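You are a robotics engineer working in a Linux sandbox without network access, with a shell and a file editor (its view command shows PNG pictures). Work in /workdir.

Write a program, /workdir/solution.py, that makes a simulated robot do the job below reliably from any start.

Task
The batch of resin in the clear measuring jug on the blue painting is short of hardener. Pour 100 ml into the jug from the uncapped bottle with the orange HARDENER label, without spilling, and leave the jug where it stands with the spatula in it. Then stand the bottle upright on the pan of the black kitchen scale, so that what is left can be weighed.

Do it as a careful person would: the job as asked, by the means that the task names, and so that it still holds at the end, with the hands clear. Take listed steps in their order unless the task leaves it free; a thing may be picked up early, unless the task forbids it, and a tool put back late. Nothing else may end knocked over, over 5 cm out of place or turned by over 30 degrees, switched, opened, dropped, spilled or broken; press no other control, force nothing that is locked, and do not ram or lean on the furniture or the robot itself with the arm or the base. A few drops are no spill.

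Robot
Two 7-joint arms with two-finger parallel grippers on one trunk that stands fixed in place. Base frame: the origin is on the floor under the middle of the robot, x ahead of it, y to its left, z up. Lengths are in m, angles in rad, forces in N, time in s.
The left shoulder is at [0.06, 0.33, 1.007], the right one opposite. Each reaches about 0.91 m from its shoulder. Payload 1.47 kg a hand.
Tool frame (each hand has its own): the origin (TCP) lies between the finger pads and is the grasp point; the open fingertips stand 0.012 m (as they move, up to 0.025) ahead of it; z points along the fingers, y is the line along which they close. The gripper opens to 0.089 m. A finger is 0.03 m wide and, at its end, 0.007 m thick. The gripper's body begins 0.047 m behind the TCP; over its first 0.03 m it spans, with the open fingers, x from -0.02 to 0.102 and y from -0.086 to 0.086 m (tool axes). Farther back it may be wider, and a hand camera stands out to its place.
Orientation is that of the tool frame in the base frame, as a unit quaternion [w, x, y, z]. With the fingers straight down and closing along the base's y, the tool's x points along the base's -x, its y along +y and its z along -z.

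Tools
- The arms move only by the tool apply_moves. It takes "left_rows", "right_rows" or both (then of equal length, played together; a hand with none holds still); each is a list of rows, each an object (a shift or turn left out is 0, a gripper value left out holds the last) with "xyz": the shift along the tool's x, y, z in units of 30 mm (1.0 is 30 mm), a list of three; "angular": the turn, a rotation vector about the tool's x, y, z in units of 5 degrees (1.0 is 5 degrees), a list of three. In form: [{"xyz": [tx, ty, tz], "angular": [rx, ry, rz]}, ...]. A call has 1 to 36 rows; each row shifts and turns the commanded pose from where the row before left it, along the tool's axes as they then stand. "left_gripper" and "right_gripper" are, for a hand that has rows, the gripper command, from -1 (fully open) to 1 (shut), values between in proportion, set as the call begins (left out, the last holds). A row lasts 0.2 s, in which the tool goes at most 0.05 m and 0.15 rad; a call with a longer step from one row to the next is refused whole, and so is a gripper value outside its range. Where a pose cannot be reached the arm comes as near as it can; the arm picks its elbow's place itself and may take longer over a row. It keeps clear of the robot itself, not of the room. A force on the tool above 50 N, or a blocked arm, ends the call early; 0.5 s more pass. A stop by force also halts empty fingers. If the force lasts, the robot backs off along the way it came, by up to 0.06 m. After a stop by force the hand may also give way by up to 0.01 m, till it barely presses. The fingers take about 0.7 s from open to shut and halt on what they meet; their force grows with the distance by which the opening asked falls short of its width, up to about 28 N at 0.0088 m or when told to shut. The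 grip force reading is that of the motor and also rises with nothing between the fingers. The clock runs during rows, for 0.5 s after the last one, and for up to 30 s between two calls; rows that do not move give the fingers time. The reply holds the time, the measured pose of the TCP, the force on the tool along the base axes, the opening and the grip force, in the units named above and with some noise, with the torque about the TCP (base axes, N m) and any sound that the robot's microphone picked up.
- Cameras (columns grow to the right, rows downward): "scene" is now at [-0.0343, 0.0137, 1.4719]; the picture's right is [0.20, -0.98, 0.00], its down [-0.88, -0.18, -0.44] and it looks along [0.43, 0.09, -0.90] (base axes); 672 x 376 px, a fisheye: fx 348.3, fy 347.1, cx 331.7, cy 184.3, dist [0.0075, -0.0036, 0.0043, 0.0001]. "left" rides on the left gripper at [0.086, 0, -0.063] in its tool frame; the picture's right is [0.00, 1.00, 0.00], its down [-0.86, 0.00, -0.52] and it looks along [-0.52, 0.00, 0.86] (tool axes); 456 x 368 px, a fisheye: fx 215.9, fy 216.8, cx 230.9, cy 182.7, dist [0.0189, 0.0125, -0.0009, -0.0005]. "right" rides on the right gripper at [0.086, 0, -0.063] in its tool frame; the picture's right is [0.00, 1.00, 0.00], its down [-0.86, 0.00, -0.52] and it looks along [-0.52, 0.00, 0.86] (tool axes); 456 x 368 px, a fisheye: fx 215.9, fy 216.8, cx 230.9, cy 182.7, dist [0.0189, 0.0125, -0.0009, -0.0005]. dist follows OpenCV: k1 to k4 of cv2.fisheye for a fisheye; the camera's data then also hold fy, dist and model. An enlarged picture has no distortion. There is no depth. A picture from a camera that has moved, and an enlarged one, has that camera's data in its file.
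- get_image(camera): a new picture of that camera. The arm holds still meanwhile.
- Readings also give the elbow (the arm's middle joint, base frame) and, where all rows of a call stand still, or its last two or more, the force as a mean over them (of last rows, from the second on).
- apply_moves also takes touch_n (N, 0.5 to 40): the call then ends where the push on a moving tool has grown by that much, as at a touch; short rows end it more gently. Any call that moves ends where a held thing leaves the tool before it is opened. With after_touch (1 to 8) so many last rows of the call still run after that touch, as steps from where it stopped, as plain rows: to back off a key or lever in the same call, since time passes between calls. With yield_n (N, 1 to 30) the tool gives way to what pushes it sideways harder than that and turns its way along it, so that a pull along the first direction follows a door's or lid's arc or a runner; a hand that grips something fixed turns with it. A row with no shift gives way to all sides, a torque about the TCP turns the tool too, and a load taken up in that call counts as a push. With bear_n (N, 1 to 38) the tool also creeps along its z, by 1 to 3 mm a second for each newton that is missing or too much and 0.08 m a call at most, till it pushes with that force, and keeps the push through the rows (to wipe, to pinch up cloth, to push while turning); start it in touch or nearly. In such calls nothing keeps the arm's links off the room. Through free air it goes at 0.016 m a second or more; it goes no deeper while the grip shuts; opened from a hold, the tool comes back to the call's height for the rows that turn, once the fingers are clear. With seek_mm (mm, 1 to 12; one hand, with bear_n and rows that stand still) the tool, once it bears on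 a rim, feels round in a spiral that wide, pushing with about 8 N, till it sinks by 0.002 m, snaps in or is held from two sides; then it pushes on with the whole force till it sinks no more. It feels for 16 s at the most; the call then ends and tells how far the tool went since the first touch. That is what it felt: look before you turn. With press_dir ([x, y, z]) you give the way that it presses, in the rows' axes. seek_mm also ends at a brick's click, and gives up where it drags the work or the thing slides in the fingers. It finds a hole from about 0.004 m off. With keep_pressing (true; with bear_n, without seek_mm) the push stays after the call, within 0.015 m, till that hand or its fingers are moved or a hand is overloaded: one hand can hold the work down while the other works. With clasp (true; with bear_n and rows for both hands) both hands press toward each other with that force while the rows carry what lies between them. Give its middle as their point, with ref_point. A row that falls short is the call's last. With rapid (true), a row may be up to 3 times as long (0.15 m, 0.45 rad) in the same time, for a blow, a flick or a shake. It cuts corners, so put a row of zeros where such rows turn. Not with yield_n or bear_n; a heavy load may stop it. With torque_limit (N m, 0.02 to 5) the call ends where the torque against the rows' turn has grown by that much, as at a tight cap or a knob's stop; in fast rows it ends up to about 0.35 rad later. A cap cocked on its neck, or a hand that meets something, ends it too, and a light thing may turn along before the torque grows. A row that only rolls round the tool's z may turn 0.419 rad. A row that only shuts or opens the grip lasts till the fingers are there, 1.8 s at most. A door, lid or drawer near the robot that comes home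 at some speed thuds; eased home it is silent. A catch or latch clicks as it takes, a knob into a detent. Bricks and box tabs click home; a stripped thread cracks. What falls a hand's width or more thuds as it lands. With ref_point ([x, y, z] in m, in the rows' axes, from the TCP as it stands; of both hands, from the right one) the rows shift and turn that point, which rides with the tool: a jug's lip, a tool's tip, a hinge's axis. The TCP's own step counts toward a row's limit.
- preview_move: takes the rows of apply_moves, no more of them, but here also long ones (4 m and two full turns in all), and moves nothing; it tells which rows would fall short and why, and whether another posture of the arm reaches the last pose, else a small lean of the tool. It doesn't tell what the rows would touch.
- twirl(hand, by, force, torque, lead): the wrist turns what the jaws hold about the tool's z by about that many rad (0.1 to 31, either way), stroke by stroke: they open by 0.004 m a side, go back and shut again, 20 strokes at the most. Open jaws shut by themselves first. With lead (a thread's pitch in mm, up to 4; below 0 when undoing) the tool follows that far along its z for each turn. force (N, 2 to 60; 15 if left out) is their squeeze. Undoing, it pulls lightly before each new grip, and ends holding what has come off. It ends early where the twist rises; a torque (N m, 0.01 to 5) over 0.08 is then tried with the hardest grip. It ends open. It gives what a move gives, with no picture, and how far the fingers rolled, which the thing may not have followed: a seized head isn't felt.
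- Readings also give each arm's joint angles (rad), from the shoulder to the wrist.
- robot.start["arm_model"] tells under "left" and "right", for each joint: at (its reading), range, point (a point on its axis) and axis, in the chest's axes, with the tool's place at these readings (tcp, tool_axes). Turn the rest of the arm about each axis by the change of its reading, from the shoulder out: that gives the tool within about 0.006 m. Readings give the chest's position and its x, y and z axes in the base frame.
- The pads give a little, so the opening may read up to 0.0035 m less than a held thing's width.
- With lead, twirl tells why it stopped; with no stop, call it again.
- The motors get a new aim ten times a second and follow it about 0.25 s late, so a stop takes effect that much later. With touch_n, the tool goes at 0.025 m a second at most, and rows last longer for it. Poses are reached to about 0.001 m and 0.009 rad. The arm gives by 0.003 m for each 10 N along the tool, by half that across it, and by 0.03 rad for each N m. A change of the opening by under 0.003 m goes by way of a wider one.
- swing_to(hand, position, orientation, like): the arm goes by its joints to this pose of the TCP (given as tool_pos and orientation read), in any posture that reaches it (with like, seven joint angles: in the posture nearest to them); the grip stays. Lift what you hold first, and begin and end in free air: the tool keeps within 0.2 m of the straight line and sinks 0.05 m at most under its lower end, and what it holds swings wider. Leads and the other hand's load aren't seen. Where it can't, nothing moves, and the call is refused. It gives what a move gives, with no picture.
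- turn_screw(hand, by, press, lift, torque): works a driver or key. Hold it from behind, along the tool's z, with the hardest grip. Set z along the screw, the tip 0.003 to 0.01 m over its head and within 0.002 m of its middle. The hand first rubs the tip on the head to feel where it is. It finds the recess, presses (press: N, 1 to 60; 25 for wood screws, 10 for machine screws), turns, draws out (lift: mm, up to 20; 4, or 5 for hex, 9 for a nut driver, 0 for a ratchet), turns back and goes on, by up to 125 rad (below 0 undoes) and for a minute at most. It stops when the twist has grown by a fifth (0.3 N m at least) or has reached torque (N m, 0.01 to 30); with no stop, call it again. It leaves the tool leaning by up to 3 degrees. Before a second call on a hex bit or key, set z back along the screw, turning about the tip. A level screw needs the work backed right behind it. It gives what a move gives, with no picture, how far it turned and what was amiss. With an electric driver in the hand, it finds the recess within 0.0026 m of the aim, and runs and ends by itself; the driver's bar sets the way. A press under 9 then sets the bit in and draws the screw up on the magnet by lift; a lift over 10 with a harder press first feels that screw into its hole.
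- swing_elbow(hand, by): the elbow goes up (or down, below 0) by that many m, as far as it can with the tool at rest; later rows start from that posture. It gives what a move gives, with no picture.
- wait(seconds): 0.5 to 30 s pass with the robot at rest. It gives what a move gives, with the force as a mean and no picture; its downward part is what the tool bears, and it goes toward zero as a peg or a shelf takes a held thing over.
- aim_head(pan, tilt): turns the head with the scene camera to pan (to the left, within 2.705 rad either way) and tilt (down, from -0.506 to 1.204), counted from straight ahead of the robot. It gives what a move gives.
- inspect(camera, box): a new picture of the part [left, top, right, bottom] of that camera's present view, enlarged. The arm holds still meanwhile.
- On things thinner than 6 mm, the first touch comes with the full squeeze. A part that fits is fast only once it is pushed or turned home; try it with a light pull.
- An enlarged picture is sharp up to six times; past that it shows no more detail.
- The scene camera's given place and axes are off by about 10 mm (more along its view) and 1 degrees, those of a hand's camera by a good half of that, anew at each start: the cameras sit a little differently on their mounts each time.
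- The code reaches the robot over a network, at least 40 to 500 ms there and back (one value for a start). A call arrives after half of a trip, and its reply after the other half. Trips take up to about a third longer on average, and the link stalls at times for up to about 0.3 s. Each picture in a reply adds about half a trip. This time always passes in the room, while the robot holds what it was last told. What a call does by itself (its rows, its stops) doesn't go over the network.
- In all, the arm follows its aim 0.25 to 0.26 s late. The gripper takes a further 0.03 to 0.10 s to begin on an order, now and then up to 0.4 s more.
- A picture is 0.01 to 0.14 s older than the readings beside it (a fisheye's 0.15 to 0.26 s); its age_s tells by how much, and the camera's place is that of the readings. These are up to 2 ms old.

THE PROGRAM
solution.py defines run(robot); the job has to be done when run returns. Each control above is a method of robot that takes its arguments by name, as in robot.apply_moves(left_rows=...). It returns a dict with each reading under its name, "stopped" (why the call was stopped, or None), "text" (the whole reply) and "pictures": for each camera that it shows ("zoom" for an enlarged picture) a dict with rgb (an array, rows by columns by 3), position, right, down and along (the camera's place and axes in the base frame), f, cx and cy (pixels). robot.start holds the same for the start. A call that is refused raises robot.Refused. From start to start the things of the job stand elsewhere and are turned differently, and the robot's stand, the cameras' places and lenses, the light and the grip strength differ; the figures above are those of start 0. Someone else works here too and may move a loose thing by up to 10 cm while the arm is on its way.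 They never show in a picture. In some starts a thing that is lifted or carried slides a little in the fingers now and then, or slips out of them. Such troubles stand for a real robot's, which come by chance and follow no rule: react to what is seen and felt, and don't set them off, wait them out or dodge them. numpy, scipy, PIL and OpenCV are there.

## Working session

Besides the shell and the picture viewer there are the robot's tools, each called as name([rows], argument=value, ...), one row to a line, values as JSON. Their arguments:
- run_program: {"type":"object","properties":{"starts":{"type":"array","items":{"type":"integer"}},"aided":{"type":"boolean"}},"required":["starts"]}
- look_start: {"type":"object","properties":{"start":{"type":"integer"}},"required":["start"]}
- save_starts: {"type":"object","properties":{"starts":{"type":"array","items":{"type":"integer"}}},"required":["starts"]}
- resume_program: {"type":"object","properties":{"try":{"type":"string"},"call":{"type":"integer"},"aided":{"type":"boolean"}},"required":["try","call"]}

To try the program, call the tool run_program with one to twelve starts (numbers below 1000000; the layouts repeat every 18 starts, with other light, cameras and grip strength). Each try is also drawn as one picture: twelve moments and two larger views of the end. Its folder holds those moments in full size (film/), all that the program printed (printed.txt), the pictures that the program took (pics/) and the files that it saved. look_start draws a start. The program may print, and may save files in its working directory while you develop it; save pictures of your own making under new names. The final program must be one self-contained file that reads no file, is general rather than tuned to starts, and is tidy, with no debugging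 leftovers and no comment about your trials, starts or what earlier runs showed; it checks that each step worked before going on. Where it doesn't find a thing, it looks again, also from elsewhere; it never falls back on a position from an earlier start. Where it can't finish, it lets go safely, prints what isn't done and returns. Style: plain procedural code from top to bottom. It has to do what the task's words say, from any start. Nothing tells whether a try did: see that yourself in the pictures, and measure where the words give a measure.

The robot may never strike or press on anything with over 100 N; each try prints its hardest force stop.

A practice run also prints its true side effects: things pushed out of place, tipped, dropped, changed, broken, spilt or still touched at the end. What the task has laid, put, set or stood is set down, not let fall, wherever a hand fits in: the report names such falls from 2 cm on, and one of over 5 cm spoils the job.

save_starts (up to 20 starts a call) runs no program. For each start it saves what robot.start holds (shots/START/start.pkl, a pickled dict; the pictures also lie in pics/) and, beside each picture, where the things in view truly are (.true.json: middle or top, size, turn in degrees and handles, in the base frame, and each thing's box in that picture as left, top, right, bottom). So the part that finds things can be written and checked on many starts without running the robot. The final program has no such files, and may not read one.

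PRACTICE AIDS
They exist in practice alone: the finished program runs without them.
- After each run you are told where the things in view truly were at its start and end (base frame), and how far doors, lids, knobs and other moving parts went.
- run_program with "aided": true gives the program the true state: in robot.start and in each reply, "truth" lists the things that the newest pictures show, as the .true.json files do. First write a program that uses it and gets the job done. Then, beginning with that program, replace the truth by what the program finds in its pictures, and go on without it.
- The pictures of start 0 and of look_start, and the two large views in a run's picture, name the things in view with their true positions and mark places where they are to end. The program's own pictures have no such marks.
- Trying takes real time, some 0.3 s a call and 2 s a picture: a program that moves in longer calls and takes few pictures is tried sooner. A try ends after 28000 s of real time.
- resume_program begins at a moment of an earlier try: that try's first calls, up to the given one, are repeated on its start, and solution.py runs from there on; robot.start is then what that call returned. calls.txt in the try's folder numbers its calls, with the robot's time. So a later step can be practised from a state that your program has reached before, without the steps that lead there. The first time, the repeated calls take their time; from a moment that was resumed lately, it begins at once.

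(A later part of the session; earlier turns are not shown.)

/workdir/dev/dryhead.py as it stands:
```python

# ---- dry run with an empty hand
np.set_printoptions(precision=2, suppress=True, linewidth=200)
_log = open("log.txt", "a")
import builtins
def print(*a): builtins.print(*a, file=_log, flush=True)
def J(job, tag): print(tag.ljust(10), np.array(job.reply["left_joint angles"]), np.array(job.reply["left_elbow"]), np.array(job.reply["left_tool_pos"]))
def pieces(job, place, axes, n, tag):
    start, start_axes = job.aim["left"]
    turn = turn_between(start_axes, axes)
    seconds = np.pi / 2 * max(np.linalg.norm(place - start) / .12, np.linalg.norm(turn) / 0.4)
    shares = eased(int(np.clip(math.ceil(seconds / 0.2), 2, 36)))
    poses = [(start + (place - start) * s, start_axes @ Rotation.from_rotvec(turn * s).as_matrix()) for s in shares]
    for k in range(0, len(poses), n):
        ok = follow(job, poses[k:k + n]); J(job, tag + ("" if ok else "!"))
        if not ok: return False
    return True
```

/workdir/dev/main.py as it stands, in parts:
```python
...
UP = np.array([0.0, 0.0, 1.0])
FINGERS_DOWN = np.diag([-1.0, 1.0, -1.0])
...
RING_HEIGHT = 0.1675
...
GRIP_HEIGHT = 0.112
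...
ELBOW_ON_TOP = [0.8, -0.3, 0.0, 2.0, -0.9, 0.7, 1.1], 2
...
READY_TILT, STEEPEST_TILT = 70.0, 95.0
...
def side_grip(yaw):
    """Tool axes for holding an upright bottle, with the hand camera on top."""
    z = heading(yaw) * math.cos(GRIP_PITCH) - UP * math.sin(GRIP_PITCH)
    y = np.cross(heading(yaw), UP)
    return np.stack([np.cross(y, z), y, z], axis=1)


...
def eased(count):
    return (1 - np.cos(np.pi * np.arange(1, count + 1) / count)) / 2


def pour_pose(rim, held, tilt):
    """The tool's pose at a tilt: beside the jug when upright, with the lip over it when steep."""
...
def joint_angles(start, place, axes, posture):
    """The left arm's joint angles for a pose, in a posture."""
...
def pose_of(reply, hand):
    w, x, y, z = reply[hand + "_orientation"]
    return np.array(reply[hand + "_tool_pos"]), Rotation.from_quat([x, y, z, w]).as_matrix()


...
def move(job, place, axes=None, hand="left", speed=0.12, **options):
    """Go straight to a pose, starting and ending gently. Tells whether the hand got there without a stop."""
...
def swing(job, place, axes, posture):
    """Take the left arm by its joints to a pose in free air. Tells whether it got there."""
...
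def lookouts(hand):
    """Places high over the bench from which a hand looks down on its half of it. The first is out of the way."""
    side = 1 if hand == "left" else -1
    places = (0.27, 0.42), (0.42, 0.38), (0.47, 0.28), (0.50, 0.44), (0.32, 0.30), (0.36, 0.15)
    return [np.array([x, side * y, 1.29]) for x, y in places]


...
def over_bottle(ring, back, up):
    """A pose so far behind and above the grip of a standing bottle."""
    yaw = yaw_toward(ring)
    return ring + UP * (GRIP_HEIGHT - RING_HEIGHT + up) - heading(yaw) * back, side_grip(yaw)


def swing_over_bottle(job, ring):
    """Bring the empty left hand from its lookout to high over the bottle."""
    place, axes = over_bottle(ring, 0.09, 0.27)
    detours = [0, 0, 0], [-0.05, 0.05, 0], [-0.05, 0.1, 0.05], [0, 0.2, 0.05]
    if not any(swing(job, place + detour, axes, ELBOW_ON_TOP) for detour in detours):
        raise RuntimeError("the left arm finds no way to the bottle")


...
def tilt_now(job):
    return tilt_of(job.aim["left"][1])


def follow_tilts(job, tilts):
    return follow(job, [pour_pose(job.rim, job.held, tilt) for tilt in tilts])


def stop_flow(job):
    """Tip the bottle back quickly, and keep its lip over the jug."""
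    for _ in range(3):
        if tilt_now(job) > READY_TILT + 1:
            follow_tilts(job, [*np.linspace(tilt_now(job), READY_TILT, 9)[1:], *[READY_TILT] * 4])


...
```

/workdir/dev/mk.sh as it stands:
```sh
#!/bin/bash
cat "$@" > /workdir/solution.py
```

```bash
cd /workdir; for d in runs/027_*; do echo == $d; cut -c1-700 $d/log.txt; done
```

```text
== runs/027_start12
swing 0.6,-0.5,0.0/0.73 | grasp 0.3,0.1,0.1/0.41 | grasp 0.3,0.1,0.1/0.41 | beside 0.6,-0.8,-0.3/0.50 | ready 1.1,-1.5,-1.2/0.31 | e0.8mm -0.43deg | peak 1.1,-1.6,-1.3/0.16 | e0.8mm -0.26deg | up 9.2s 0.3,-0.8,0.0/0.39 | home -1.3,-0.7,1.6/-0.29 | grasp -1.3,-0.7,1.6/-0.29 | beside 0.3,-0.8,-0.0/0.40 | ready 1.1,-1.5,-1.2/0.32 | e0.3mm -0.13deg | peak 1.1,-1.6,-1.3/0.14 | e3.0mm -0.18deg | up 9.0s 0.3,-0.8,0.0/0.39 | pan 0.3,0.8,0.9/0.64 | [0.27 0.23 1.19] | end 0.2,-0.8,0.6/0.77
== runs/027_start14
swing 1.0,0.0,-0.0/0.55 | grasp 0.9,0.5,-0.1/0.23 | grasp 0.9,0.5,-0.1/0.22 | beside 0.8,-0.8,-0.1/0.68 | ready 1.1,-1.3,-1.1/0.16 | e0.5mm -0.27deg | peak 1.2,-1.5,-1.2/0.13 | e0.2mm -0.18deg | up 9.6s 0.6,-0.8,0.0/0.60 | home 0.6,0.5,0.3/0.36 | grasp 0.6,0.5,0.3/0.36 | beside 0.6,-0.8,0.0/0.59 | ready 1.1,-1.3,-1.0/0.15 | e1.2mm -0.21deg | peak 1.2,-1.6,-1.2/0.18 | e1.8mm -0.16deg | up 9.4s 0.6,-0.8,0.0/0.61 | pan 0.8,0.8,0.3/0.34 | [0.22 0.13 1.17] | end 0.7,-0.6,0.3/0.96
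== runs/027_start17
swing 1.0,-0.8,0.0/1.16 | grasp 0.8,-0.3,-0.1/0.63 | grasp 0.8,-0.3,-0.1/0.62 | beside 1.0,-1.2,-0.2/0.97 | ready 0.6,-1.5,-0.8/0.38 | e1.0mm 0.01deg | peak 0.6,-1.6,-0.9/0.29 | e0.5mm 0.12deg | up 7.8s 0.4,-1.1,0.0/0.67 | home -0.6,-0.8,1.1/-0.15 | grasp -0.6,-0.8,1.1/-0.15 | beside 0.4,-1.1,0.0/0.67 | ready 0.6,-1.5,-0.8/0.38 | e0.9mm -0.15deg | peak 0.6,-1.6,-0.9/0.27 | e0.6mm 0.24deg | up 7.9s 0.4,-1.1,0.0/0.67 | pan -1.3,-0.6,2.1/-0.18 | [0.04 0.13 1.22] | end 0.1,-0.8,0.6/0.73
== runs/027_start2
swing 0.8,-0.1,0.0/0.58 | grasp 0.7,0.4,0.0/0.31 | grasp 0.7,0.4,0.0/0.31 | beside 0.7,-0.7,-0.2/0.52 | ready 1.4,-1.7,-1.1/0.53 | e0.3mm -0.35deg | peak 1.3,-1.7,-1.3/0.27 | e0.5mm -0.09deg | up 9.2s 0.4,-0.7,-0.0/0.41 | home 0.3,0.4,0.6/0.49 | grasp 0.3,0.4,0.6/0.48 | beside 0.4,-0.7,0.0/0.41 | ready 1.4,-1.7,-1.1/0.53 | e0.5mm -0.03deg | peak 1.3,-1.6,-1.3/0.21 | e1.8mm -0.05deg | up 9.2s 0.4,-0.7,-0.0/0.41 | pan 0.6,0.8,0.5/0.42 | [0.24 0.17 1.18] | end 0.5,-0.7,0.4/0.87
```

```bash
cd /workdir
cat > dev/r7.py <<'EOF'
def run(robot):
    job = SimpleNamespace(robot=robot, reply=robot.start, mount={}, shift={}, holding=False, poured=0.0,
                          aim={hand: pose_of(robot.start, hand) for hand in ("left", "right")})
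    T = {t["name"]: t for t in robot.start["truth"]}
    ring = np.array(T["hardener bottle"]["centre"]) + [0, 0, .076]
    pan = np.array(T["kitchen scale pan"]["top"]); job.rim = pan + [.005, .6935, .201]
    job.held = side_grip(0).T @ (UP * (RING_HEIGHT - GRIP_HEIGHT))
    def K(tag): print(tag.ljust(7), np.round(job.reply["left_joint angles"], 2), np.array(job.reply["left_elbow"]), job.reply["time_s"])
    for hand in ("left", "right"): move(job, lookouts(hand)[0], FINGERS_DOWN, hand, speed=.2)
    swing_over_bottle(job, ring); move(job, *over_bottle(ring, 0, .13)); K("lift")
    for j2 in (-1.1, -1.25):
        P = [1.6, j2, -0.55, 2.35, -1.4, 1.2, 1.1], 1
        print("want   ", joint_angles(robot.start, *pour_pose(job.rim, job.held, 0), P))
        swing(job, *pour_pose(job.rim, job.held, 0), P); K("out")
        follow_tilts(job, READY_TILT * eased(32)); K("ready")
        follow_tilts(job, [*np.linspace(READY_TILT, 83, 7)[1:], *np.linspace(83, 88, 7)[1:], *[88] * 7]); K("peak")
        stop_flow(job); follow_tilts(job, tilt_now(job) * (1 - eased(32))); K("up")
        swing(job, *over_bottle(pan + UP * RING_HEIGHT, 0, .11), ELBOW_ON_TOP); K("pan")
        move(job, *over_bottle(pan + UP * RING_HEIGHT, 0, 0)); K("down"); move(job, *over_bottle(pan + UP * RING_HEIGHT, 0, .11))
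EOF
sh dev/mk.sh dev/main.py dev/dryhead.py dev/r7.py
```

```text
(no output)
```

run_program(starts=[14,17], aided=true)

```text
start 14: the program ran to its end; ended at 84 s after 20 calls; force stops 0; side effects: none; picture: runs/028_start14/film.png
truly, at the start (base frame, m): hardener bottle middle [0.543, -0.224, 0.951], turned 31.0 degrees; measuring jug middle [0.491, 0.341, 1.009], turned -90.0 degrees; kitchen scale pan top [0.488, -0.37, 0.878], turned -90.0 degrees; mixing cup middle [0.4, -0.2, 0.906], turned -90.0 degrees; stand cup middle [0.399, 0.127, 0.89], turned -70.0 degrees; silicone spatula middle [0.526, 0.312, 1.048], turned -106.0 degrees; lid middle [0.47, -0.55, 1.038], turned -115.0 degrees; notched spreader middle [0.421, -0.046, 0.861], turned -98.0 degrees
truly, at the end (base frame, m): hardener bottle middle [0.543, -0.224, 0.951], turned 31.0 degrees; measuring jug middle [0.491, 0.341, 1.009], turned -90.0 degrees; kitchen scale pan top [0.488, -0.37, 0.878], turned -90.0 degrees; lid middle [0.47, -0.55, 1.038], turned -115.0 degrees; kitchen scale middle [0.47, -0.37, 0.869], turned -90.0 degrees; resin bottle middle [0.47, -0.55, 0.951], turned -115.0 degrees; kitchen scale tare button middle [0.384, -0.425, 0.879], slid to -0.0 (shut 0.0, open 0.002); mixing cup middle [0.4, -0.2, 0.906], turned -90.0 degrees; lid middle [0.37, -0.5, 0.868], turned -90.0 degrees; dial middle [0.65, -0.57, 0.908], turned to 0.0 degrees (shut 0.0, open 355.0); microfibre cloth middle [0.664, -0.228, 0.863], its own corners [[0.603, -0.163, 0.863], [0.601, -0.283, 0.866], [0.721, -0.292, 0.863], [0.723, -0.171, 0.863]], 100% lying open; kitchen timer middle [0.65, -0.57, 0.877], turned -110.0 degrees; mixing cup middle [0.62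, -0.1, 0.906], turned -90.0 degrees; heat gun middle [0.77, -0.255, 0.889], turned -90.0 degrees; lid middle [0.62, -0.68, 0.953], turned -120.0 degrees; resin tint bottle middle [0.62, -0.68, 0.909], turned -120.0 degrees
truly, parts that move: kitchen scale tare button slides from 0 (shut) to 2 (open) mm: -0 at the start, -0 to -0 on the way, -0 at the end; alcohol spray bottle trigger turns from 0 (shut) to 20 (open) degrees: -0 at the start, -0 to -0 on the way, -0 at the end; dial turns from 0 (shut) to 355 (open) degrees: 0 at the start, 0 to 0 on the way, 0 at the end; fifth drawer slides from 0 (shut) to 360 (open) mm: 0 at the start, 0 to 0 on the way, 0 at the end

start 17: the program ran to its end; ended at 74 s after 20 calls; force stops 0; side effects: none; picture: runs/028_start17/film.png
truly, at the start (base frame, m): hardener bottle middle [0.461, 0.109, 0.951], turned 90.0 degrees; measuring jug middle [0.441, 0.441, 1.009], turned -89.0 degrees; kitchen scale pan top [0.438, -0.27, 0.878], turned -90.0 degrees; lid middle [0.42, -0.45, 1.038], turned -115.0 degrees; silicone spatula middle [0.476, 0.412, 1.048], turned -106.0 degrees; resin bottle middle [0.42, -0.45, 0.951], turned -115.0 degrees; stand cup middle [0.349, 0.227, 0.89], turned -70.0 degrees; kitchen scale tare button middle [0.334, -0.325, 0.879], slid to -0.0 (shut 0.0, open 0.002); lid middle [0.32, -0.4, 0.868], turned -90.0 degrees; kitchen scale middle [0.42, -0.27, 0.869], turned -90.0 degrees
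truly, at the end (base frame, m): hardener bottle middle [0.461, 0.109, 0.951], turned 90.0 degrees; measuring jug middle [0.441, 0.441, 1.009], turned -89.0 degrees; kitchen scale pan top [0.438, -0.27, 0.878], turned -90.0 degrees; lid middle [0.42, -0.45, 1.038], turned -115.0 degrees; kitchen scale middle [0.42, -0.27, 0.869], turned -90.0 degrees; resin bottle middle [0.42, -0.45, 0.951], turned -115.0 degrees; kitchen scale tare button middle [0.334, -0.325, 0.879], slid to -0.0 (shut 0.0, open 0.002); mixing cup middle [0.35, -0.1, 0.906], turned -90.0 degrees; lid middle [0.32, -0.4, 0.868], turned -90.0 degrees; dial middle [0.6, -0.47, 0.908], turned to 0.0 degrees (shut 0.0, open 355.0); microfibre cloth middle [0.614, -0.128, 0.863], its own corners [[0.553, -0.062, 0.863], [0.551, -0.183, 0.866], [0.671, -0.192, 0.863], [0.673, -0.071, 0.863]], 100% lying open; kitchen timer middle [0.6, -0.47, 0.877], turned -110.0 degrees; mixing cup middle [0.57, 0.0, 0.906], turned -90.0 degrees; heat gun middle [0.72, -0.155, 0.889], turned -90.0 degrees; lid middle [0.57, -0.58, 0.953], turned -120.0 degrees; resin tint bottle middle [0.57, -0.58, 0.909], turned -120.0 degrees
truly, parts that move: kitchen scale tare button slides from 0 (shut) to 2 (open) mm: -0 at the start, -0 to -0 on the way, -0 at the end; alcohol spray bottle trigger turns from 0 (shut) to 20 (open) degrees: -0 at the start, -0 to -0 on the way, -0 at the end; fourth drawer slides from 0 (shut) to 360 (open) mm: 0 at the start, 0 to 0 on the way, 0 at the end; dial turns from 0 (shut) to 355 (open) degrees: 0 at the start, 0 to 0 on the way, 0 at the end; fifth drawer slides from 0 (shut) to 360 (open) mm: 0 at the start, 0 to 0 on the way, 0 at the end
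```

```bash
cd /workdir; for d in runs/028_*; do echo == $d; cut -c1-700 $d/log.txt; done
```

```text
== runs/028_start14
lift    [ 0.9   0.35 -0.05  1.62 -1.07  0.3   1.23] [0.16 0.21 1.26] 15.0
want    [ 1.94 -1.1  -0.55  2.33 -1.52  1.52  1.26]
out     [ 1.3  -0.84 -0.36  2.36 -1.18  0.99  1.16] [0.03 0.52 1.24] 17.6
ready   [ 1.12 -1.36 -1.05  2.73 -1.51  0.2   1.77] [-0.02  0.6   1.1 ] 25.1
peak    [ 1.22 -1.53 -1.21  2.7  -1.93  0.17  2.24] [0.   0.62 1.04] 30.0
up      [ 1.25 -0.83 -0.34  2.36 -1.16  0.96  1.15] [0.02 0.51 1.24] 40.9
pan     [ 1.03  0.68 -0.    1.18 -0.74  0.34  0.85] [0.17 0.14 1.2 ] 43.9
down    [ 1.16  0.79 -0.26  1.28 -0.91  0.12  1.18] [0.17 0.11 1.18] 46.5
want    [ 2.2  -1.25 -0.56  2.33 -1.66  1.77  1.26]
out     [ 1.92 -1.09 -0.55  2.34 -1.51  1.5   1.26] [0.17 0.54 1.18] 52.6
ready   [ 1.33 -1.71 -1.04  2.73 -1.67  0.58  1.78] [0.03 0.63 0.99] 60.0
peak    [ 1.27 -1.7  -1.21  2.74 -1.87  0.33  2.1 ] [0.02 0.62 0.99] 64.8
up      [ 1.43 -0.87 -0.42  2.35 -1.25  1.08  1.2 ] [0.05 0.52 1.23] 75.6
pan     [ 1.04  0.68 -0.01  1.17 -0.73  0.35  0.84] [0.17 0.14 1.2 ] 78.6
down    [ 1.16  0.79 -0.25  1.28 -0.9   0.12  1.16] [0.16 0.11 1.17] 81.2
== runs/028_start17
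lift    [ 0.94 -0.56 -0.2   2.51 -1.31  0.76  1.58] [-0.    0.43  1.28] 11.8
want    [ 0.49 -1.14 -0.03  2.61 -0.45  0.69  0.49]
out     [-0.6  -0.88  0.3   2.14 -2.35 -0.94  2.51] [-0.09  0.21  1.24] 14.5
ready   [-0.32 -0.39 -0.45  2.55 -1.76 -1.24  2.24] [-0.01  0.33  1.3 ] 21.5
peak    [-0.28 -0.28 -0.52  2.64 -1.6  -1.4   2.29] [0.02 0.35 1.3 ] 25.9
up      [-0.59 -0.87  0.3   2.14 -2.36 -0.94  2.52] [-0.09  0.21  1.23] 35.8
pan     [ 1.    0.27  0.    1.72 -1.16  0.28  1.3 ] [0.13 0.22 1.27] 38.4
down    [ 1.08  0.42 -0.11  1.73 -1.71  0.22  1.9 ] [0.14 0.19 1.25] 40.5
want    [ 1.24 -1.25 -0.29  2.53 -1.11  1.17  0.96]
out     [-0.56 -0.86  0.29  2.14 -2.38 -0.92  2.54] [-0.09  0.22  1.23] 45.2
ready   [-0.25 -0.41 -0.51  2.56 -1.77 -1.22  2.25] [-0.02  0.34  1.3 ] 52.2
peak    [-0.21 -0.29 -0.58  2.64 -1.62 -1.37  2.29] [0.01 0.35 1.3 ] 56.6
up      [-0.56 -0.86  0.29  2.13 -2.39 -0.92  2.55] [-0.09  0.21  1.24] 66.6
pan     [ 0.99  0.27  0.02  1.72 -1.15  0.3   1.29] [0.13 0.22 1.27] 69.2
down    [ 1.07  0.41 -0.09  1.74 -1.69  0.23  1.87] [0.14 0.19 1.25] 71.4
```

```bash
cd /workdir; ls; ls dev; wc -l dev/main.py; cat dev/main.py
```

```text
dev
pics
runs
shots
solution.py
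start0
view
aid.py
c1.py
dat.py
disp.py
dry.py
dryhead.py
e1.py
e2.py
e3.py
e4.py
e5.py
e6.py
e7.py
e8.py
e9.py
fault.py
fault2.py
k2.py
k3.py
k4.py
k5.py
k6.py
k7.py
k8.py
kin.py
lib.py
main.py
main_v1.py
main_v2.py
main_v3.py
main_v4.py
main_v5.py
main_v7.py
mk.sh
montage.py
mv.py
p1.py
p10.py
p11.py
p12.py
p13.py
p14.py
p2.py
p3.py
p4.py
p5.py
p6.py
p7.py
p8.py
p9.py
pourgeo.py
r1.py
r2.py
r3.py
r4.py
r5.py
r6.py
r7.py
see.py
sim.py
spy.py
v5.py
v6.py
789 dev/main.py
"""Pour 100 ml of hardener into the measuring jug, then stand the bottle on the kitchen scale.

The left arm handles the bottle. The right hand only lends its camera, which watches the scale.
The hardener goes in by portions, and the wrist weighs the bottle between them.
"""
import math
from functools import partial
from types import SimpleNamespace

import cv2
import numpy as np
from scipy import ndimage, optimize
from scipy.spatial.transform import Rotation

UP = np.array([0.0, 0.0, 1.0])
FINGERS_DOWN = np.diag([-1.0, 1.0, -1.0])

# The things (m). The bottle is known by the orange ring that its cap left on the neck.
RING_RADIUS = 0.0171
RING_HEIGHT = 0.1675
LIP_OVER_RING = 0.016
LIP_RADIUS = 0.016
RIM_RADIUS = 0.0645
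RIM_HEIGHT = 0.22
SCALE_LENGTH, SCALE_WIDTH, SCALE_HEIGHT = 0.22, 0.17, 0.018
DISPLAY_OFFSET, PAN_OFFSET = 0.084, 0.018

# The grip: from the side and somewhat from above, so that the hand clears the cups on the bench.
GRIP_PITCH = math.radians(30)
GRIP_HEIGHT = 0.112
GRIP_OPENING = 0.057
FULL_OPENING = 0.089
# Below this load on the hand (g), something else bears the bottle.
BORNE_MASS = 100.0

# Postures of the left arm: rough joint angles, and which joint keeps its angle. The elbow is on top for reaching,
# and out to the side for pouring. That keeps the wrist bent; a straight wrist may flip over and run into its stops.
ELBOW_ON_TOP = [0.8, -0.3, 0.0, 2.0, -0.9, 0.7, 1.1], 2
ELBOW_OUT = [1.6, -1.1, -0.55, 2.35, -1.4, 1.2, 1.1], 1

# The pour (tilts in degrees, masses in g). The bottle tips to the left, over the near side of the jug, and in the
# plane in which the fingers close, so that its weight cannot turn it between the pads.
DOSE = 100 * 0.98
POUR_YAW = math.radians(-10)
LIP_FROM_RIM = np.array([-0.031, -0.022, 0.065])
READY_TILT, STEEPEST_TILT = 70.0, 95.0
# Held level, the bottle stops running at about LEVEL_MASS, and at MASS_PER_DEGREE more for each degree short of
# that. One short dip lets out the square of the excess, divided by DIP_SPREAD.
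LEVEL_MASS, MASS_PER_DEGREE, DIP_SPREAD = 165.0, 20.0, 440.0


# ---------------------------------------------------------------- geometry

def unit(v):
    return v / np.linalg.norm(v)


def heading(yaw):
    return np.array([math.cos(yaw), math.sin(yaw), 0.0])


def side_grip(yaw):
    """Tool axes for holding an upright bottle, with the hand camera on top."""
    z = heading(yaw) * math.cos(GRIP_PITCH) - UP * math.sin(GRIP_PITCH)
    y = np.cross(heading(yaw), UP)
    return np.stack([np.cross(y, z), y, z], axis=1)


def yaw_toward(place):
    """The way from which the left hand comes at a place on the bench."""
    return math.atan2(place[1] - 0.1, place[0])


def turn_between(start, end):
    return Rotation.from_matrix(start.T @ end).as_rotvec()


def eased(count):
    return (1 - np.cos(np.pi * np.arange(1, count + 1) / count)) / 2


def pour_pose(rim, held, tilt):
    """The tool's pose at a tilt: beside the jug when upright, with the lip over it when steep."""
    way = np.cross(UP, heading(POUR_YAW))
    tip = Rotation.from_rotvec(np.cross(UP, way) * math.radians(tilt)).as_matrix()
    stages = [0, 55, READY_TILT, 87]
    lip = (rim + LIP_FROM_RIM - way * np.interp(tilt, stages, [0.17, 0.045, 0.005, 0])
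           + UP * np.interp(tilt, stages, [0.15, 0.045, 0.025, 0]))
    axes = tip @ side_grip(POUR_YAW)
    return lip - tip @ (UP * LIP_OVER_RING + way * LIP_RADIUS) - axes @ held, axes


def tilt_of(axes):
    """How far a hand with these axes has tipped the bottle (degrees)."""
    return math.degrees(math.atan2(axes[2, 1], axes[2, 0] / math.cos(GRIP_PITCH)))


def left_tool_pose(start, angles):
    """The left tool's pose at these joint angles."""
    arm, chest = start["arm_model"]["left"], np.array(start["chest axes"]).T
    place, axes = np.array(arm["tcp"]), np.array(arm["tool_axes"]).T
    for joint in reversed(range(len(angles))):
        turn = Rotation.from_rotvec(np.multiply(arm["axis"][joint], angles[joint] - arm["at"][joint])).as_matrix()
        place, axes = arm["point"][joint] + turn @ (place - arm["point"][joint]), turn @ axes
    return start["chest position"] + chest @ place, chest @ axes


def joint_angles(start, place, axes, posture):
    """The left arm's joint angles for a pose, in a posture."""
    rough, kept = posture

    def errors(angles):
        at, turned = left_tool_pose(start, angles)
        return [*(at - place) * 100, *turn_between(axes, turned) * 30, angles[kept] - rough[kept]]

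    return optimize.least_squares(errors, rough).x


# ---------------------------------------------------------------- reading pictures

def project(pic, points):
    rays = np.asarray(points) - pic["position"]
    x, y, z = rays @ pic["right"], rays @ pic["down"], rays @ pic["along"]
    if pic.get("model") == "fisheye":
        across = np.hypot(x, y) + 1e-12
        angle = np.arctan2(across, z)
        stretch = angle * (1 + sum(k * angle ** (2 * i + 2) for i, k in enumerate(pic["dist"]))) / across
    else:
        stretch = 1 / np.maximum(z, 1e-6)
    return np.stack([pic["cx"] + pic["f"] * x * stretch, pic["cy"] + pic.get("fy", pic["f"]) * y * stretch], axis=-1)


def seen_from(pic, origin, axes):
    """The same picture, with its camera given in another frame."""
    turned = {name: axes.T @ pic[name] for name in ("right", "down", "along")}
    return dict(pic, position=axes.T @ (pic["position"] - origin), **turned)


def middle_of_view(pic, height):
    along = np.asarray(pic["along"])
    return pic["position"] + along * (height - pic["position"][2]) / min(along[2], -0.3)


def plane_view(pic, image, centre, half, cell, axes):
    """The image as seen square on in a plane; rows run along the first axis and columns along the second."""
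    n = round(half / cell)
    grid = np.moveaxis(np.mgrid[-n:n + 1, -n:n + 1], 0, -1) * cell
    pixels = project(pic, centre + grid @ axes[:, :2].T).astype(np.float32)
    return cv2.remap(image, pixels[..., 0], pixels[..., 1], cv2.INTER_LINEAR, borderValue=math.nan)


def peak(scores, centre, cell, axes):
    """The best cell of a plane view and the place that it stands for."""
    index = np.unravel_index(scores.argmax(), scores.shape)
    return index, centre + axes[:, :2] @ (np.array(index) - scores.shape[0] // 2) * cell


def circle_scores(view, radius, gap):
    """For each centre, how much of the circle round it is a thin bright line (0 to 1)."""
    margin = math.ceil(radius + gap)
    size = view.shape[0] - 2 * margin
    angles = np.linspace(0, 2 * np.pi, 48, endpoint=False)
    total = np.zeros((size, size), np.float32)
    for angle in angles:
        corners = [(margin + round(r * math.cos(angle)), margin + round(r * math.sin(angle)))
                   for r in (radius - gap, radius, radius + gap)]
        inner, line, outer = (view[i:i + size, j:j + size] for i, j in corners)
        ridge = np.maximum(np.nan_to_num(line - np.maximum(inner, outer)), 0)
        total += ridge / (ridge + 0.5)
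    return total / len(angles)


def find_circle(pic, image, radius, gap, near, reach, rise, axes=np.eye(3)):
    """Centre and score of the best circle of this radius, within reach of near and within rise of its plane."""
    best, best_score = np.array(near, float), 0.0
    for cell, spacing in ((gap / 2.5, gap / radius / 2.5), (gap / 8, gap / radius / 12)):
        sight = best - pic["position"]
        depth = max(abs(sight @ axes[:, 2]), 0.02)
        best_score = 0.0
        for ratio in np.exp(np.arange(math.log(max(1 - rise / depth, 0.4)), math.log(1 + rise / depth), spacing)):
            centre = pic["position"] + sight * ratio
            view = plane_view(pic, image, centre, reach + radius + gap, cell, axes)
            scores = circle_scores(cv2.GaussianBlur(view, (0, 0), gap / cell / 4), radius / cell, gap / cell)
            index, place = peak(scores, centre, cell, axes)
            if scores[index] > best_score:
                best, best_score = place, scores[index]
        reach, rise = gap, 0.6 * depth * gap / radius
    return best, best_score


def find_ring(pic, near, reach, rise, least=0.33, axes=np.eye(3)):
    """Centre of the orange ring on the bottle's neck, or None."""
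    rgb = pic["rgb"].astype(np.float32)
    orange = np.clip(rgb @ np.float32([1, -1.3, 0.3]) / (rgb.sum(axis=2) + 30), -0.05, 0.3) / 0.08
    centre, score = find_circle(pic, orange, RING_RADIUS, 0.004, near, reach, rise, axes)
    return centre if score > least else None


def find_rim(pic, near, reach, rise):
    """Centre of the jug's rim, or None. The clear rim is faint, so a find wants a second look from elsewhere."""
    pale = np.log(pic["rgb"].min(axis=2).astype(np.float32) + 30) / 0.15
    centre, score = find_circle(pic, pale, RIM_RADIUS, 0.005, near, reach, rise)
    return centre if score > 0.24 else None


def jug_side_changed(before, after):
    """Whether two pictures from the tipped hand differ, other than in exposure, on the side that shows the jug."""
    sides = [pic["rgb"][:, :pic["rgb"].shape[1] // 4].astype(np.float32) for pic in (before, after)]
    shades = [np.log(cv2.GaussianBlur(side, (0, 0), 3) / side.mean(axis=(0, 1)) + 0.2) for side in sides]
    return (np.abs(shades[0] - shades[1]).max(axis=2) > 0.15).mean() > 0.025


def box_means(view, cell, margin, along, across, length, width):
    """For each cell inside the margin, the mean over a box that lies so far along the rows and across them (m)."""
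    means = cv2.blur(view, (round(width / cell) | 1, round(length / cell) | 1))
    size = view.shape[0] - 2 * round(margin / cell)
    i, j = (round(margin / cell) + round(offset / cell) for offset in (along, across))
    return means[i:i + size, j:j + size]


def find_pan(pic, near, reach):
    """Middle of the scale's pan, or None. The scale is a gap in the yellow bench, with a pale display on black
    at its front end. Its rear end is left out, as lamps gleam on it."""
    rgb = pic["rgb"].astype(np.float32)
    yellow = np.maximum(rgb[..., :2].min(axis=2) - rgb[..., 2], 0)
    yellow = np.minimum(yellow / max(np.percentile(yellow, 85), 1), 1).astype(np.float32)
    light = np.log((rgb.max(axis=2) + 20) / 150)
    centre = near - UP * SCALE_HEIGHT / 2
    cell, margin, band = 0.003, 0.14, 0.021
    best, best_score = None, 0.18
    for yaw in np.radians(np.arange(0, 360, 3)):
        axes = Rotation.from_rotvec(UP * yaw).as_matrix()
        views = (plane_view(pic, image, centre, reach + margin, cell, axes) for image in (yellow, light))
        bench, shine = (partial(box_means, np.nan_to_num(view), cell, margin) for view in views)
        edges = [bench((SCALE_LENGTH + band) / 2, 0, band, 0.14) - bench((SCALE_LENGTH - band) / 2, 0, band, 0.14)]
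        for side in (-0.5, 0.5):
            outside, inside = (bench(0.02, side * (SCALE_WIDTH + way * band), 0.15, band) for way in (1, -1))
            edges.append(outside - inside)
        black = np.max([shine(DISPLAY_OFFSET, -0.055, 0.02, 0.025), shine(DISPLAY_OFFSET, 0.055, 0.02, 0.025),
                        shine(DISPLAY_OFFSET - 0.035, 0, 0.02, 0.12)], axis=0)
        display = shine(DISPLAY_OFFSET, 0, 0.018, 0.05) - black
        scores = np.clip(np.mean(edges, axis=0), 0, 1) * np.clip(display, 0, 1)
        index, place = peak(scores, centre, cell, axes)
        if scores[index] > best_score:
            best, best_score = place - axes[:, 0] * PAN_OFFSET + UP * SCALE_HEIGHT / 2, scores[index]
    return best


def find_camera_shift(mount, pictures):
    """How far a hand camera sits from its given place (tool axes), from the outline of the open fingers; or None."""
    bright = np.log(np.max([pic["rgb"].max(axis=2) for pic in pictures], axis=0).astype(np.float32) + 20)
    corners = np.array([[0.015, 0.0515, -0.012], [0.015, 0.0515, 0.0105], [0.015, 0.0455, 0.0105],
                        [-0.015, 0.0445, 0.011], [-0.015, 0.0445, -0.02]])
    points, outward = [], []
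    for side in (-1, 1):
        outline = corners * [1, side, 1]
        for start, end in zip(outline, outline[1:]):
            du, dv = unit(project(mount, end) - project(mount, start))
            for share in np.linspace(0.2, 0.8, 6):
                points.append(start + (end - start) * share)
                outward.append([-side * dv, side * du])
    shift, contrast = np.zeros(3), 0.0
    for step, n, width in ((0.0015, 16, 3.0), (0.0003, 7, 1.2)):
        shifts = shift + np.mgrid[-n:n + 1, -n:n + 1, -n:n + 1].reshape(3, -1).T * step
        pixels = project(mount, np.array(points) - shifts[:, None])
        outside, inside = (ndimage.map_coordinates(bright, (pixels + way * width * np.array(outward)).T[::-1], order=1)
                           for way in (1, -1))
        contrasts = np.clip(outside - inside, -0.3, 1).mean(axis=0)
        shift, contrast = shifts[contrasts.argmax()], contrasts.max()
    return shift if contrast > 0.35 else None


# ---------------------------------------------------------------- moving and feeling

def pose_of(reply, hand):
    w, x, y, z = reply[hand + "_orientation"]
    return np.array(reply[hand + "_tool_pos"]), Rotation.from_quat([x, y, z, w]).as_matrix()


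def wait(job, seconds):
    for _ in range(4):
        try:
            job.reply = job.robot.wait(seconds=seconds)
            return
        except job.robot.Refused as refusal:
            print("A wait was refused:", refusal)
    raise RuntimeError("the robot does not answer")


def arrived(job, hand, place, axes):
    """Whether the hand's last move got to its pose without a stop. If not, it goes on from where it really is."""
    true_place, true_axes = pose_of(job.reply, hand)
    there = (not job.reply["stopped"] and np.linalg.norm(true_place - place) < 0.007
             and np.linalg.norm(turn_between(true_axes, axes)) < 0.03)
    job.aim[hand] = (place, axes) if there else (true_place, true_axes)
    return there


def follow(job, poses, hand="left", **options):
    """Go through the poses, one to a row. Tells whether the hand got to the last without a stop."""
    place, axes = job.aim[hand]
    rows = []
    for next_place, next_axes in poses:
        rows.append({"xyz": (axes.T @ (next_place - place) / 0.03).tolist(),
                     "angular": (np.degrees(turn_between(axes, next_axes)) / 5).tolist()})
        place, axes = next_place, next_axes
    try:
        job.reply = job.robot.apply_moves(**{hand + "_rows": rows}, **options)
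    except job.robot.Refused as refusal:
        print("A move was refused:", refusal)
< truncated lines 384-469 >
...bove(job, hand, find):
    """Look with a hand from one lookout after another, until two looks agree. Then take it out of the way."""
    finds, agreed = [], None
    for place in lookouts(hand):
        move(job, place, hand=hand, speed=0.2)
        found = find(picture(job, hand))
        if found is not None:
            if any(np.linalg.norm(found - earlier) < 0.022 for earlier in finds):
                agreed = found
                break
            finds.append(found)
    move(job, lookouts(hand)[0], hand=hand, speed=0.2)
    return agreed


def search_with_head(job, find):
    """Look over the bench part by part, enlarged."""
    for pan, tilt in ((0, 0.82), (-0.4, 0.82), (0.4, 0.82), (0, 1.05), (0, 0.6), (-0.75, 0.75), (0.75, 0.75)):
        job.robot.aim_head(pan=pan, tilt=tilt)
        found = find(picture(job, "scene", 112))
        if found is not None:
            return found
    return None


def search_bottle(job):
    def find(pic, least):
        return find_ring(pic, middle_of_view(pic, 1.03), 0.3, 0.12, least)

    ring = search_with_head(job, partial(find, least=0.38))
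    for hand in ("left", "right"):
        if ring is None:
            ring = search_from_above(job, hand, partial(find, least=0.22))
    if ring is None:
        raise RuntimeError("no upright hardener bottle is in sight")
    return ring


def search_jug(job):
    def find(pic):
        return find_rim(pic, middle_of_view(pic, job.bench + RIM_HEIGHT), 0.3, 0.065)

    rim = search_from_above(job, "left", find)
    if rim is None:
        raise RuntimeError("the jug is not in sight")
    return rim


def search_scale(job):
    def find(pic):
        return find_pan(pic, middle_of_view(pic, job.bench + SCALE_HEIGHT), 0.3)

    pan = search_from_above(job, "right", find)
    if pan is None:
        pan = search_with_head(job, find)
    if pan is None:
        raise RuntimeError("the scale is not in sight")
    return pan


def ring_in_hand(job):
    """The ring's centre in the tool frame, or None if it is not over the fingers."""
    pic = dict(job.mount["left"], rgb=picture(job, "left")["rgb"])
    upright = side_grip(0).T
    return find_ring(pic, upright @ UP * (RING_HEIGHT - GRIP_HEIGHT - 0.01), 0.025, 0.035, 0.23, upright)


def grip_error(held):
    """How far the bottle sits from the meant grip: ahead, to the left and up."""
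    return side_grip(0) @ held - UP * (RING_HEIGHT - GRIP_HEIGHT)


def check_grip(job):
    """See how the bottle sits in the hand. Tells whether it sits well enough to be tipped."""
    held = ring_in_hand(job)
    if held is None or job.reply["left_opening"] < GRIP_OPENING + 0.004:
        return False
    job.held = held
    ahead, _, up = grip_error(held)
    return abs(ahead) < 0.009 and up > -0.013


# ---------------------------------------------------------------- handling the bottle

def over_bottle(ring, back, up):
    """A pose so far behind and above the grip of a standing bottle."""
    yaw = yaw_toward(ring)
    return ring + UP * (GRIP_HEIGHT - RING_HEIGHT + up) - heading(yaw) * back, side_grip(yaw)


def swing_over_bottle(job, ring):
    """Bring the empty left hand from its lookout to high over the bottle."""
    place, axes = over_bottle(ring, 0.09, 0.27)
    detours = [0, 0, 0], [-0.05, 0.05, 0], [-0.05, 0.1, 0.05], [0, 0.2, 0.05]
    if not any(swing(job, place + detour, axes, ELBOW_ON_TOP) for detour in detours):
        raise RuntimeError("the left arm finds no way to the bottle")


def back_away(job):
    """Draw the open hand up and back from the bottle."""
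    place, axes = job.aim["left"]
    move_or_fail(job, place - 0.06 * unit(axes[:, 2] * [1, 1, 0]) + 0.09 * UP, speed=0.08)


def sight_bottle(job, ring):
    """Bring the hand up to the bottle step by step, following it if it has been moved. Returns its ring, or None."""
    for _ in range(4):
        for back, up, leeway in ((0.09, 0.17, 0.05), (0.06, 0.09, 0.012), (0.035, 0.05, 0.008)):
            move_or_fail(job, *over_bottle(ring, back, up))
            expected, ring = ring, find_ring(picture(job, "left"), ring, 0.16, up / 3)
            if ring is None or np.linalg.norm(ring - expected) > leeway:
                break
        else:
            return ring
        print("The bottle is not where it was seen before.")
        move_or_fail(job, *over_bottle(expected, 0.09, 0.17))
        if ring is None:
            ring = find_ring(picture(job, "left"), expected, 0.16, 0.06)
        if ring is None:
            break
    return None


def let_go(job):
    set_opening(job, FULL_OPENING)
    job.holding = False
    back_away(job)


def put_down(job, spot):
    """Lower the bottle until what lies at the spot bears it, then let go and back away."""
    for _ in range(4):
        place, axes = job.aim["left"]
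        depth = (place + axes @ job.held)[2] - RING_HEIGHT - spot[2] + 0.015
        count = int(np.clip(depth / 0.0025, 2, 36))
        follow(job, [(place - UP * 0.0025 * i, axes) for i in range(1, count + 1)], touch_n=2.5)
        for _ in range(6):
            if weigh(job, 2) < BORNE_MASS:
                let_go(job)
                return
            place, axes = job.aim["left"]
            follow(job, [(place - UP * 0.0008, axes)])
    raise RuntimeError("nothing bears the bottle")


def carry_over(job, spot, clearance):
    """Bring the bottle upright over a spot, with its foot so far above it."""
    axes = side_grip(yaw_toward(spot))
    move_or_fail(job, spot + UP * (RING_HEIGHT + clearance) - axes @ job.held, axes)


def grasp_and_lift(job, ring):
    """One try to take the bottle from where it stands. If it fails, the bottle stands free again."""
    place, axes = over_bottle(ring, 0, 0)
    held = ring_in_hand(job) if move(job, place, axes, speed=0.04, touch_n=4) else None
    if held is None or np.abs(grip_error(held)).max() > 0.006:
        print("The bottle is not between the fingers; backing away.")
        back_away(job)
        return False
    job.held, job.home, job.holding = held, ring - UP * RING_HEIGHT, True
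    set_opening(job, GRIP_OPENING)
    if all(move(job, place + UP * height, speed=0.06) and check_grip(job) for height in (0.03, 0.07, 0.13)):
        return True
    print("The bottle slipped; setting it down to grip it anew.")
    if weigh(job, 2) > BORNE_MASS:
        put_down(job, job.home)
    else:
        let_go(job)
    return False


def pick_up(job, ring):
    """Take the bottle up from where it was last seen, searching anew if it is no longer there."""
    for _ in range(12):
        sighted = sight_bottle(job, ring)
        if sighted is None:
            move_or_fail(job, *over_bottle(ring, 0.12, 0.27))
            move_or_fail(job, lookouts("left")[0], speed=0.2)
            ring = search_bottle(job)
            swing_over_bottle(job, ring)
        elif grasp_and_lift(job, sighted):
            return
        else:
            ring = sighted
    raise RuntimeError("the bottle could not be picked up")


def put_back(job):
    """Stand the bottle where it was taken from."""
    carry_over(job, job.home, 0.13)
    check_grip(job)
    carry_over(job, job.home, 0.035)
    put_down(job, job.home)


# ---------------------------------------------------------------- pouring

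def tilt_now(job):
    return tilt_of(job.aim["left"][1])


def follow_tilts(job, tilts):
    return follow(job, [pour_pose(job.rim, job.held, tilt) for tilt in tilts])


def stop_flow(job):
    """Tip the bottle back quickly, and keep its lip over the jug."""
    for _ in range(3):
        if tilt_now(job) > READY_TILT + 1:
            follow_tilts(job, [*np.linspace(tilt_now(job), READY_TILT, 9)[1:], *[READY_TILT] * 4])


def right_bottle(job):
    """Bring the bottle upright beside the jug, if it is tipped."""
    if tilt_now(job) < 2:
        return
    stop_flow(job)
    if not any(follow_tilts(job, tilt_now(job) * (1 - eased(32))) for _ in range(3)):
        raise RuntimeError("the bottle could not be brought upright")
    swing(job, *job.aim["left"], ELBOW_ON_TOP)


def sight_jug(job):
    """Hold the bottle beside the jug, following the jug if it has been moved."""
    detours = [[-0.06, -0.06, 0.03], [0.04, -0.03, 0.05], [-0.08, 0.04, 0.08]]
    detour = [0, 0, 0]
    for _ in range(8):
        place, axes = pour_pose(job.rim, job.held, 0)
        move_or_fail(job, place + detour, axes)
        expected, rim = job.rim, find_rim(picture(job, "left"), job.rim, 0.14, 0.015)
        if rim is not None:
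            job.rim = rim
            if not any(detour) and np.linalg.norm(rim - expected) < 0.015:
                return
            detour = [0, 0, 0]
        elif detours:
            detour = detours.pop(0)
        else:
            break
    raise RuntimeError("the jug is no longer in sight")


def tip_over_jug(job):
    """Tip the bottle from beside the jug to just short of pouring."""
    swing(job, *job.aim["left"], ELBOW_OUT)
    if not follow_tilts(job, READY_TILT * eased(32)):
        raise RuntimeError("the bottle could not be brought over the jug")
    job.jug_view = None


def hold_over_jug(job):
    """See to it that the bottle's lip is over the jug, just short of pouring, and that the grip is sound."""
    for _ in range(16):
        if not check_grip(job):
            print("The bottle has slid in the fingers; setting it down to grip it anew.")
            right_bottle(job)
            put_back(job)
            pick_up(job, job.home + UP * RING_HEIGHT)
        elif tilt_now(job) < 2:
            sight_jug(job)
            if check_grip(job):
                tip_over_jug(job)
        else:
            before, job.jug_view = job.jug_view, picture(job, "left")
            if before is None or not jug_side_changed(before, job.jug_view):
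                return
            print("The view of the jug has changed; looking for it anew.")
            right_bottle(job)
    raise RuntimeError("the bottle cannot be held steady over the jug")


def weigh_over_jug(job, count):
    """So many weighings of the bottle, all in the same pose, with an eye on the grip and on the jug."""
    masses = []
    for _ in range(count):
        hold_over_jug(job)
        masses.append(weigh(job, 30))
    if job.reply["left_opening"] < GRIP_OPENING + 0.004:
        raise RuntimeError("the bottle is no longer in the hand")
    return masses


def dip(job, tilt):
    """Let one portion out. Returns the tilt that the hand really got to."""
    hold_over_jug(job)
    follow_tilts(job, [*np.linspace(READY_TILT, tilt - 5, 7)[1:], *np.linspace(tilt - 5, tilt, 7)[1:], *[tilt] * 7])
    reached, stopped = tilt_of(pose_of(job.reply, "left")[1]), job.reply["stopped"]
    stop_flow(job)
    wait(job, 3)
    if stopped:
        print("The hand was stopped over the jug:", stopped)
        right_bottle(job)
    return reached


def pour(job):
    """Pour in ever smaller portions, learning from each how steep the next must be."""
    full = mass = np.mean(weigh_over_jug(job, 4))
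    level_mass = LEVEL_MASS
    for count in range(10):
        missing = DOSE - job.poured
        if missing < 2.5:
            break
        portion = missing * (0.55 if count == 0 else 0.75)
        tilt = 90 - (mass - level_mass - math.sqrt(DIP_SPREAD * portion)) / MASS_PER_DEGREE
        tilt = dip(job, np.clip(tilt, READY_TILT + 8, STEEPEST_TILT))
        masses = weigh_over_jug(job, 1)
        if full - masses[0] > DOSE - 20:
            masses += weigh_over_jug(job, 2)
        before, mass = mass, np.mean(masses)
        job.poured = full - mass
        print(f"Tipped to {tilt:.1f} degrees: {job.poured:.0f} g poured so far.")
        shown = before - math.sqrt(DIP_SPREAD * max(before - mass, 0)) - (90 - tilt) * MASS_PER_DEGREE
        level_mass += (shown - level_mass) * portion / (portion + 25)
    right_bottle(job)
    if job.poured < DOSE - 8:
        raise RuntimeError("too little hardener comes out")


# ---------------------------------------------------------------- weighing what is left

def sight_scale(job):
    """Hold the bottle over the scale's pan, following the scale if it has been moved. Returns the pan's middle."""
    pan = search_scale(job)
    for _ in range(5):
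        check_grip(job)
        carry_over(job, pan, 0.11)
        expected, pan = pan, find_pan(picture(job, "right"), pan, 0.13)
        if pan is None:
            carry_over(job, job.home, 0.13)
            pan = search_scale(job)
        if np.linalg.norm(pan - expected) < 0.02:
            carry_over(job, pan, 0.11)
            return pan
    raise RuntimeError("the scale does not stay in one place")


def stand_on_scale(job):
    """Stand the bottle on the pan, and see that it does stand there."""
    for _ in range(3):
        pan = sight_scale(job)
        check_grip(job)
        carry_over(job, pan, 0.035)
        put_down(job, pan)
        meant = pan + UP * RING_HEIGHT
        ring = find_ring(picture(job, "left"), meant, 0.13, 0.03)
        pan_now = find_pan(picture(job, "right", 120), pan, 0.13)
        if pan_now is not None:
            meant = pan_now + UP * RING_HEIGHT
        if ring is not None and np.linalg.norm(ring - meant) < 0.035 and abs(ring[2] - meant[2]) < 0.011:
            return
        print("The bottle does not stand in the middle of the pan; picking it up again.")
        pick_up(job, pan + UP * RING_HEIGHT if ring is None else ring)
    raise RuntimeError("the bottle does not stay on the pan")


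def withdraw(job):
    """Take the empty left hand clear of the things."""
    place, axes = job.aim["left"]
    move(job, np.array([0.38, 0.05, max(place[2], 1.22)]), side_grip(0), speed=0.15)


def let_go_safely(job):
    if job.holding:
        try:
            right_bottle(job)
            put_back(job)
            withdraw(job)
        except (RuntimeError, job.robot.Refused) as trouble:
            print("The bottle could not be put back:", trouble)


def run(robot):
    job = SimpleNamespace(robot=robot, reply=robot.start, mount={}, shift={}, holding=False, poured=0.0,
                          aim={hand: pose_of(robot.start, hand) for hand in ("left", "right")},
                          held=None, home=None, bench=None, rim=None, jug_view=None)
    steps_left = ["pour 100 ml of hardener into the jug", "stand the bottle on the scale"]
    try:
        for hand in ("left", "right"):
            prepare_hand(job, hand)
        ring = search_bottle(job)
        job.bench = ring[2] - RING_HEIGHT
        job.rim = search_jug(job)
        swing_over_bottle(job, ring)
        pick_up(job, ring)
        job.bench = job.home[2]
        pour(job)
        steps_left.pop(0)
        stand_on_scale(job)
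        withdraw(job)
        print(f"Done: about {job.poured:.0f} g of hardener poured, and the bottle stands on the scale.")
    except (RuntimeError, robot.Refused) as trouble:
        print(f"Stopped, as {trouble}. About {job.poured:.0f} g poured. Not done: {'; '.join(steps_left)}.")
        let_go_safely(job)
```

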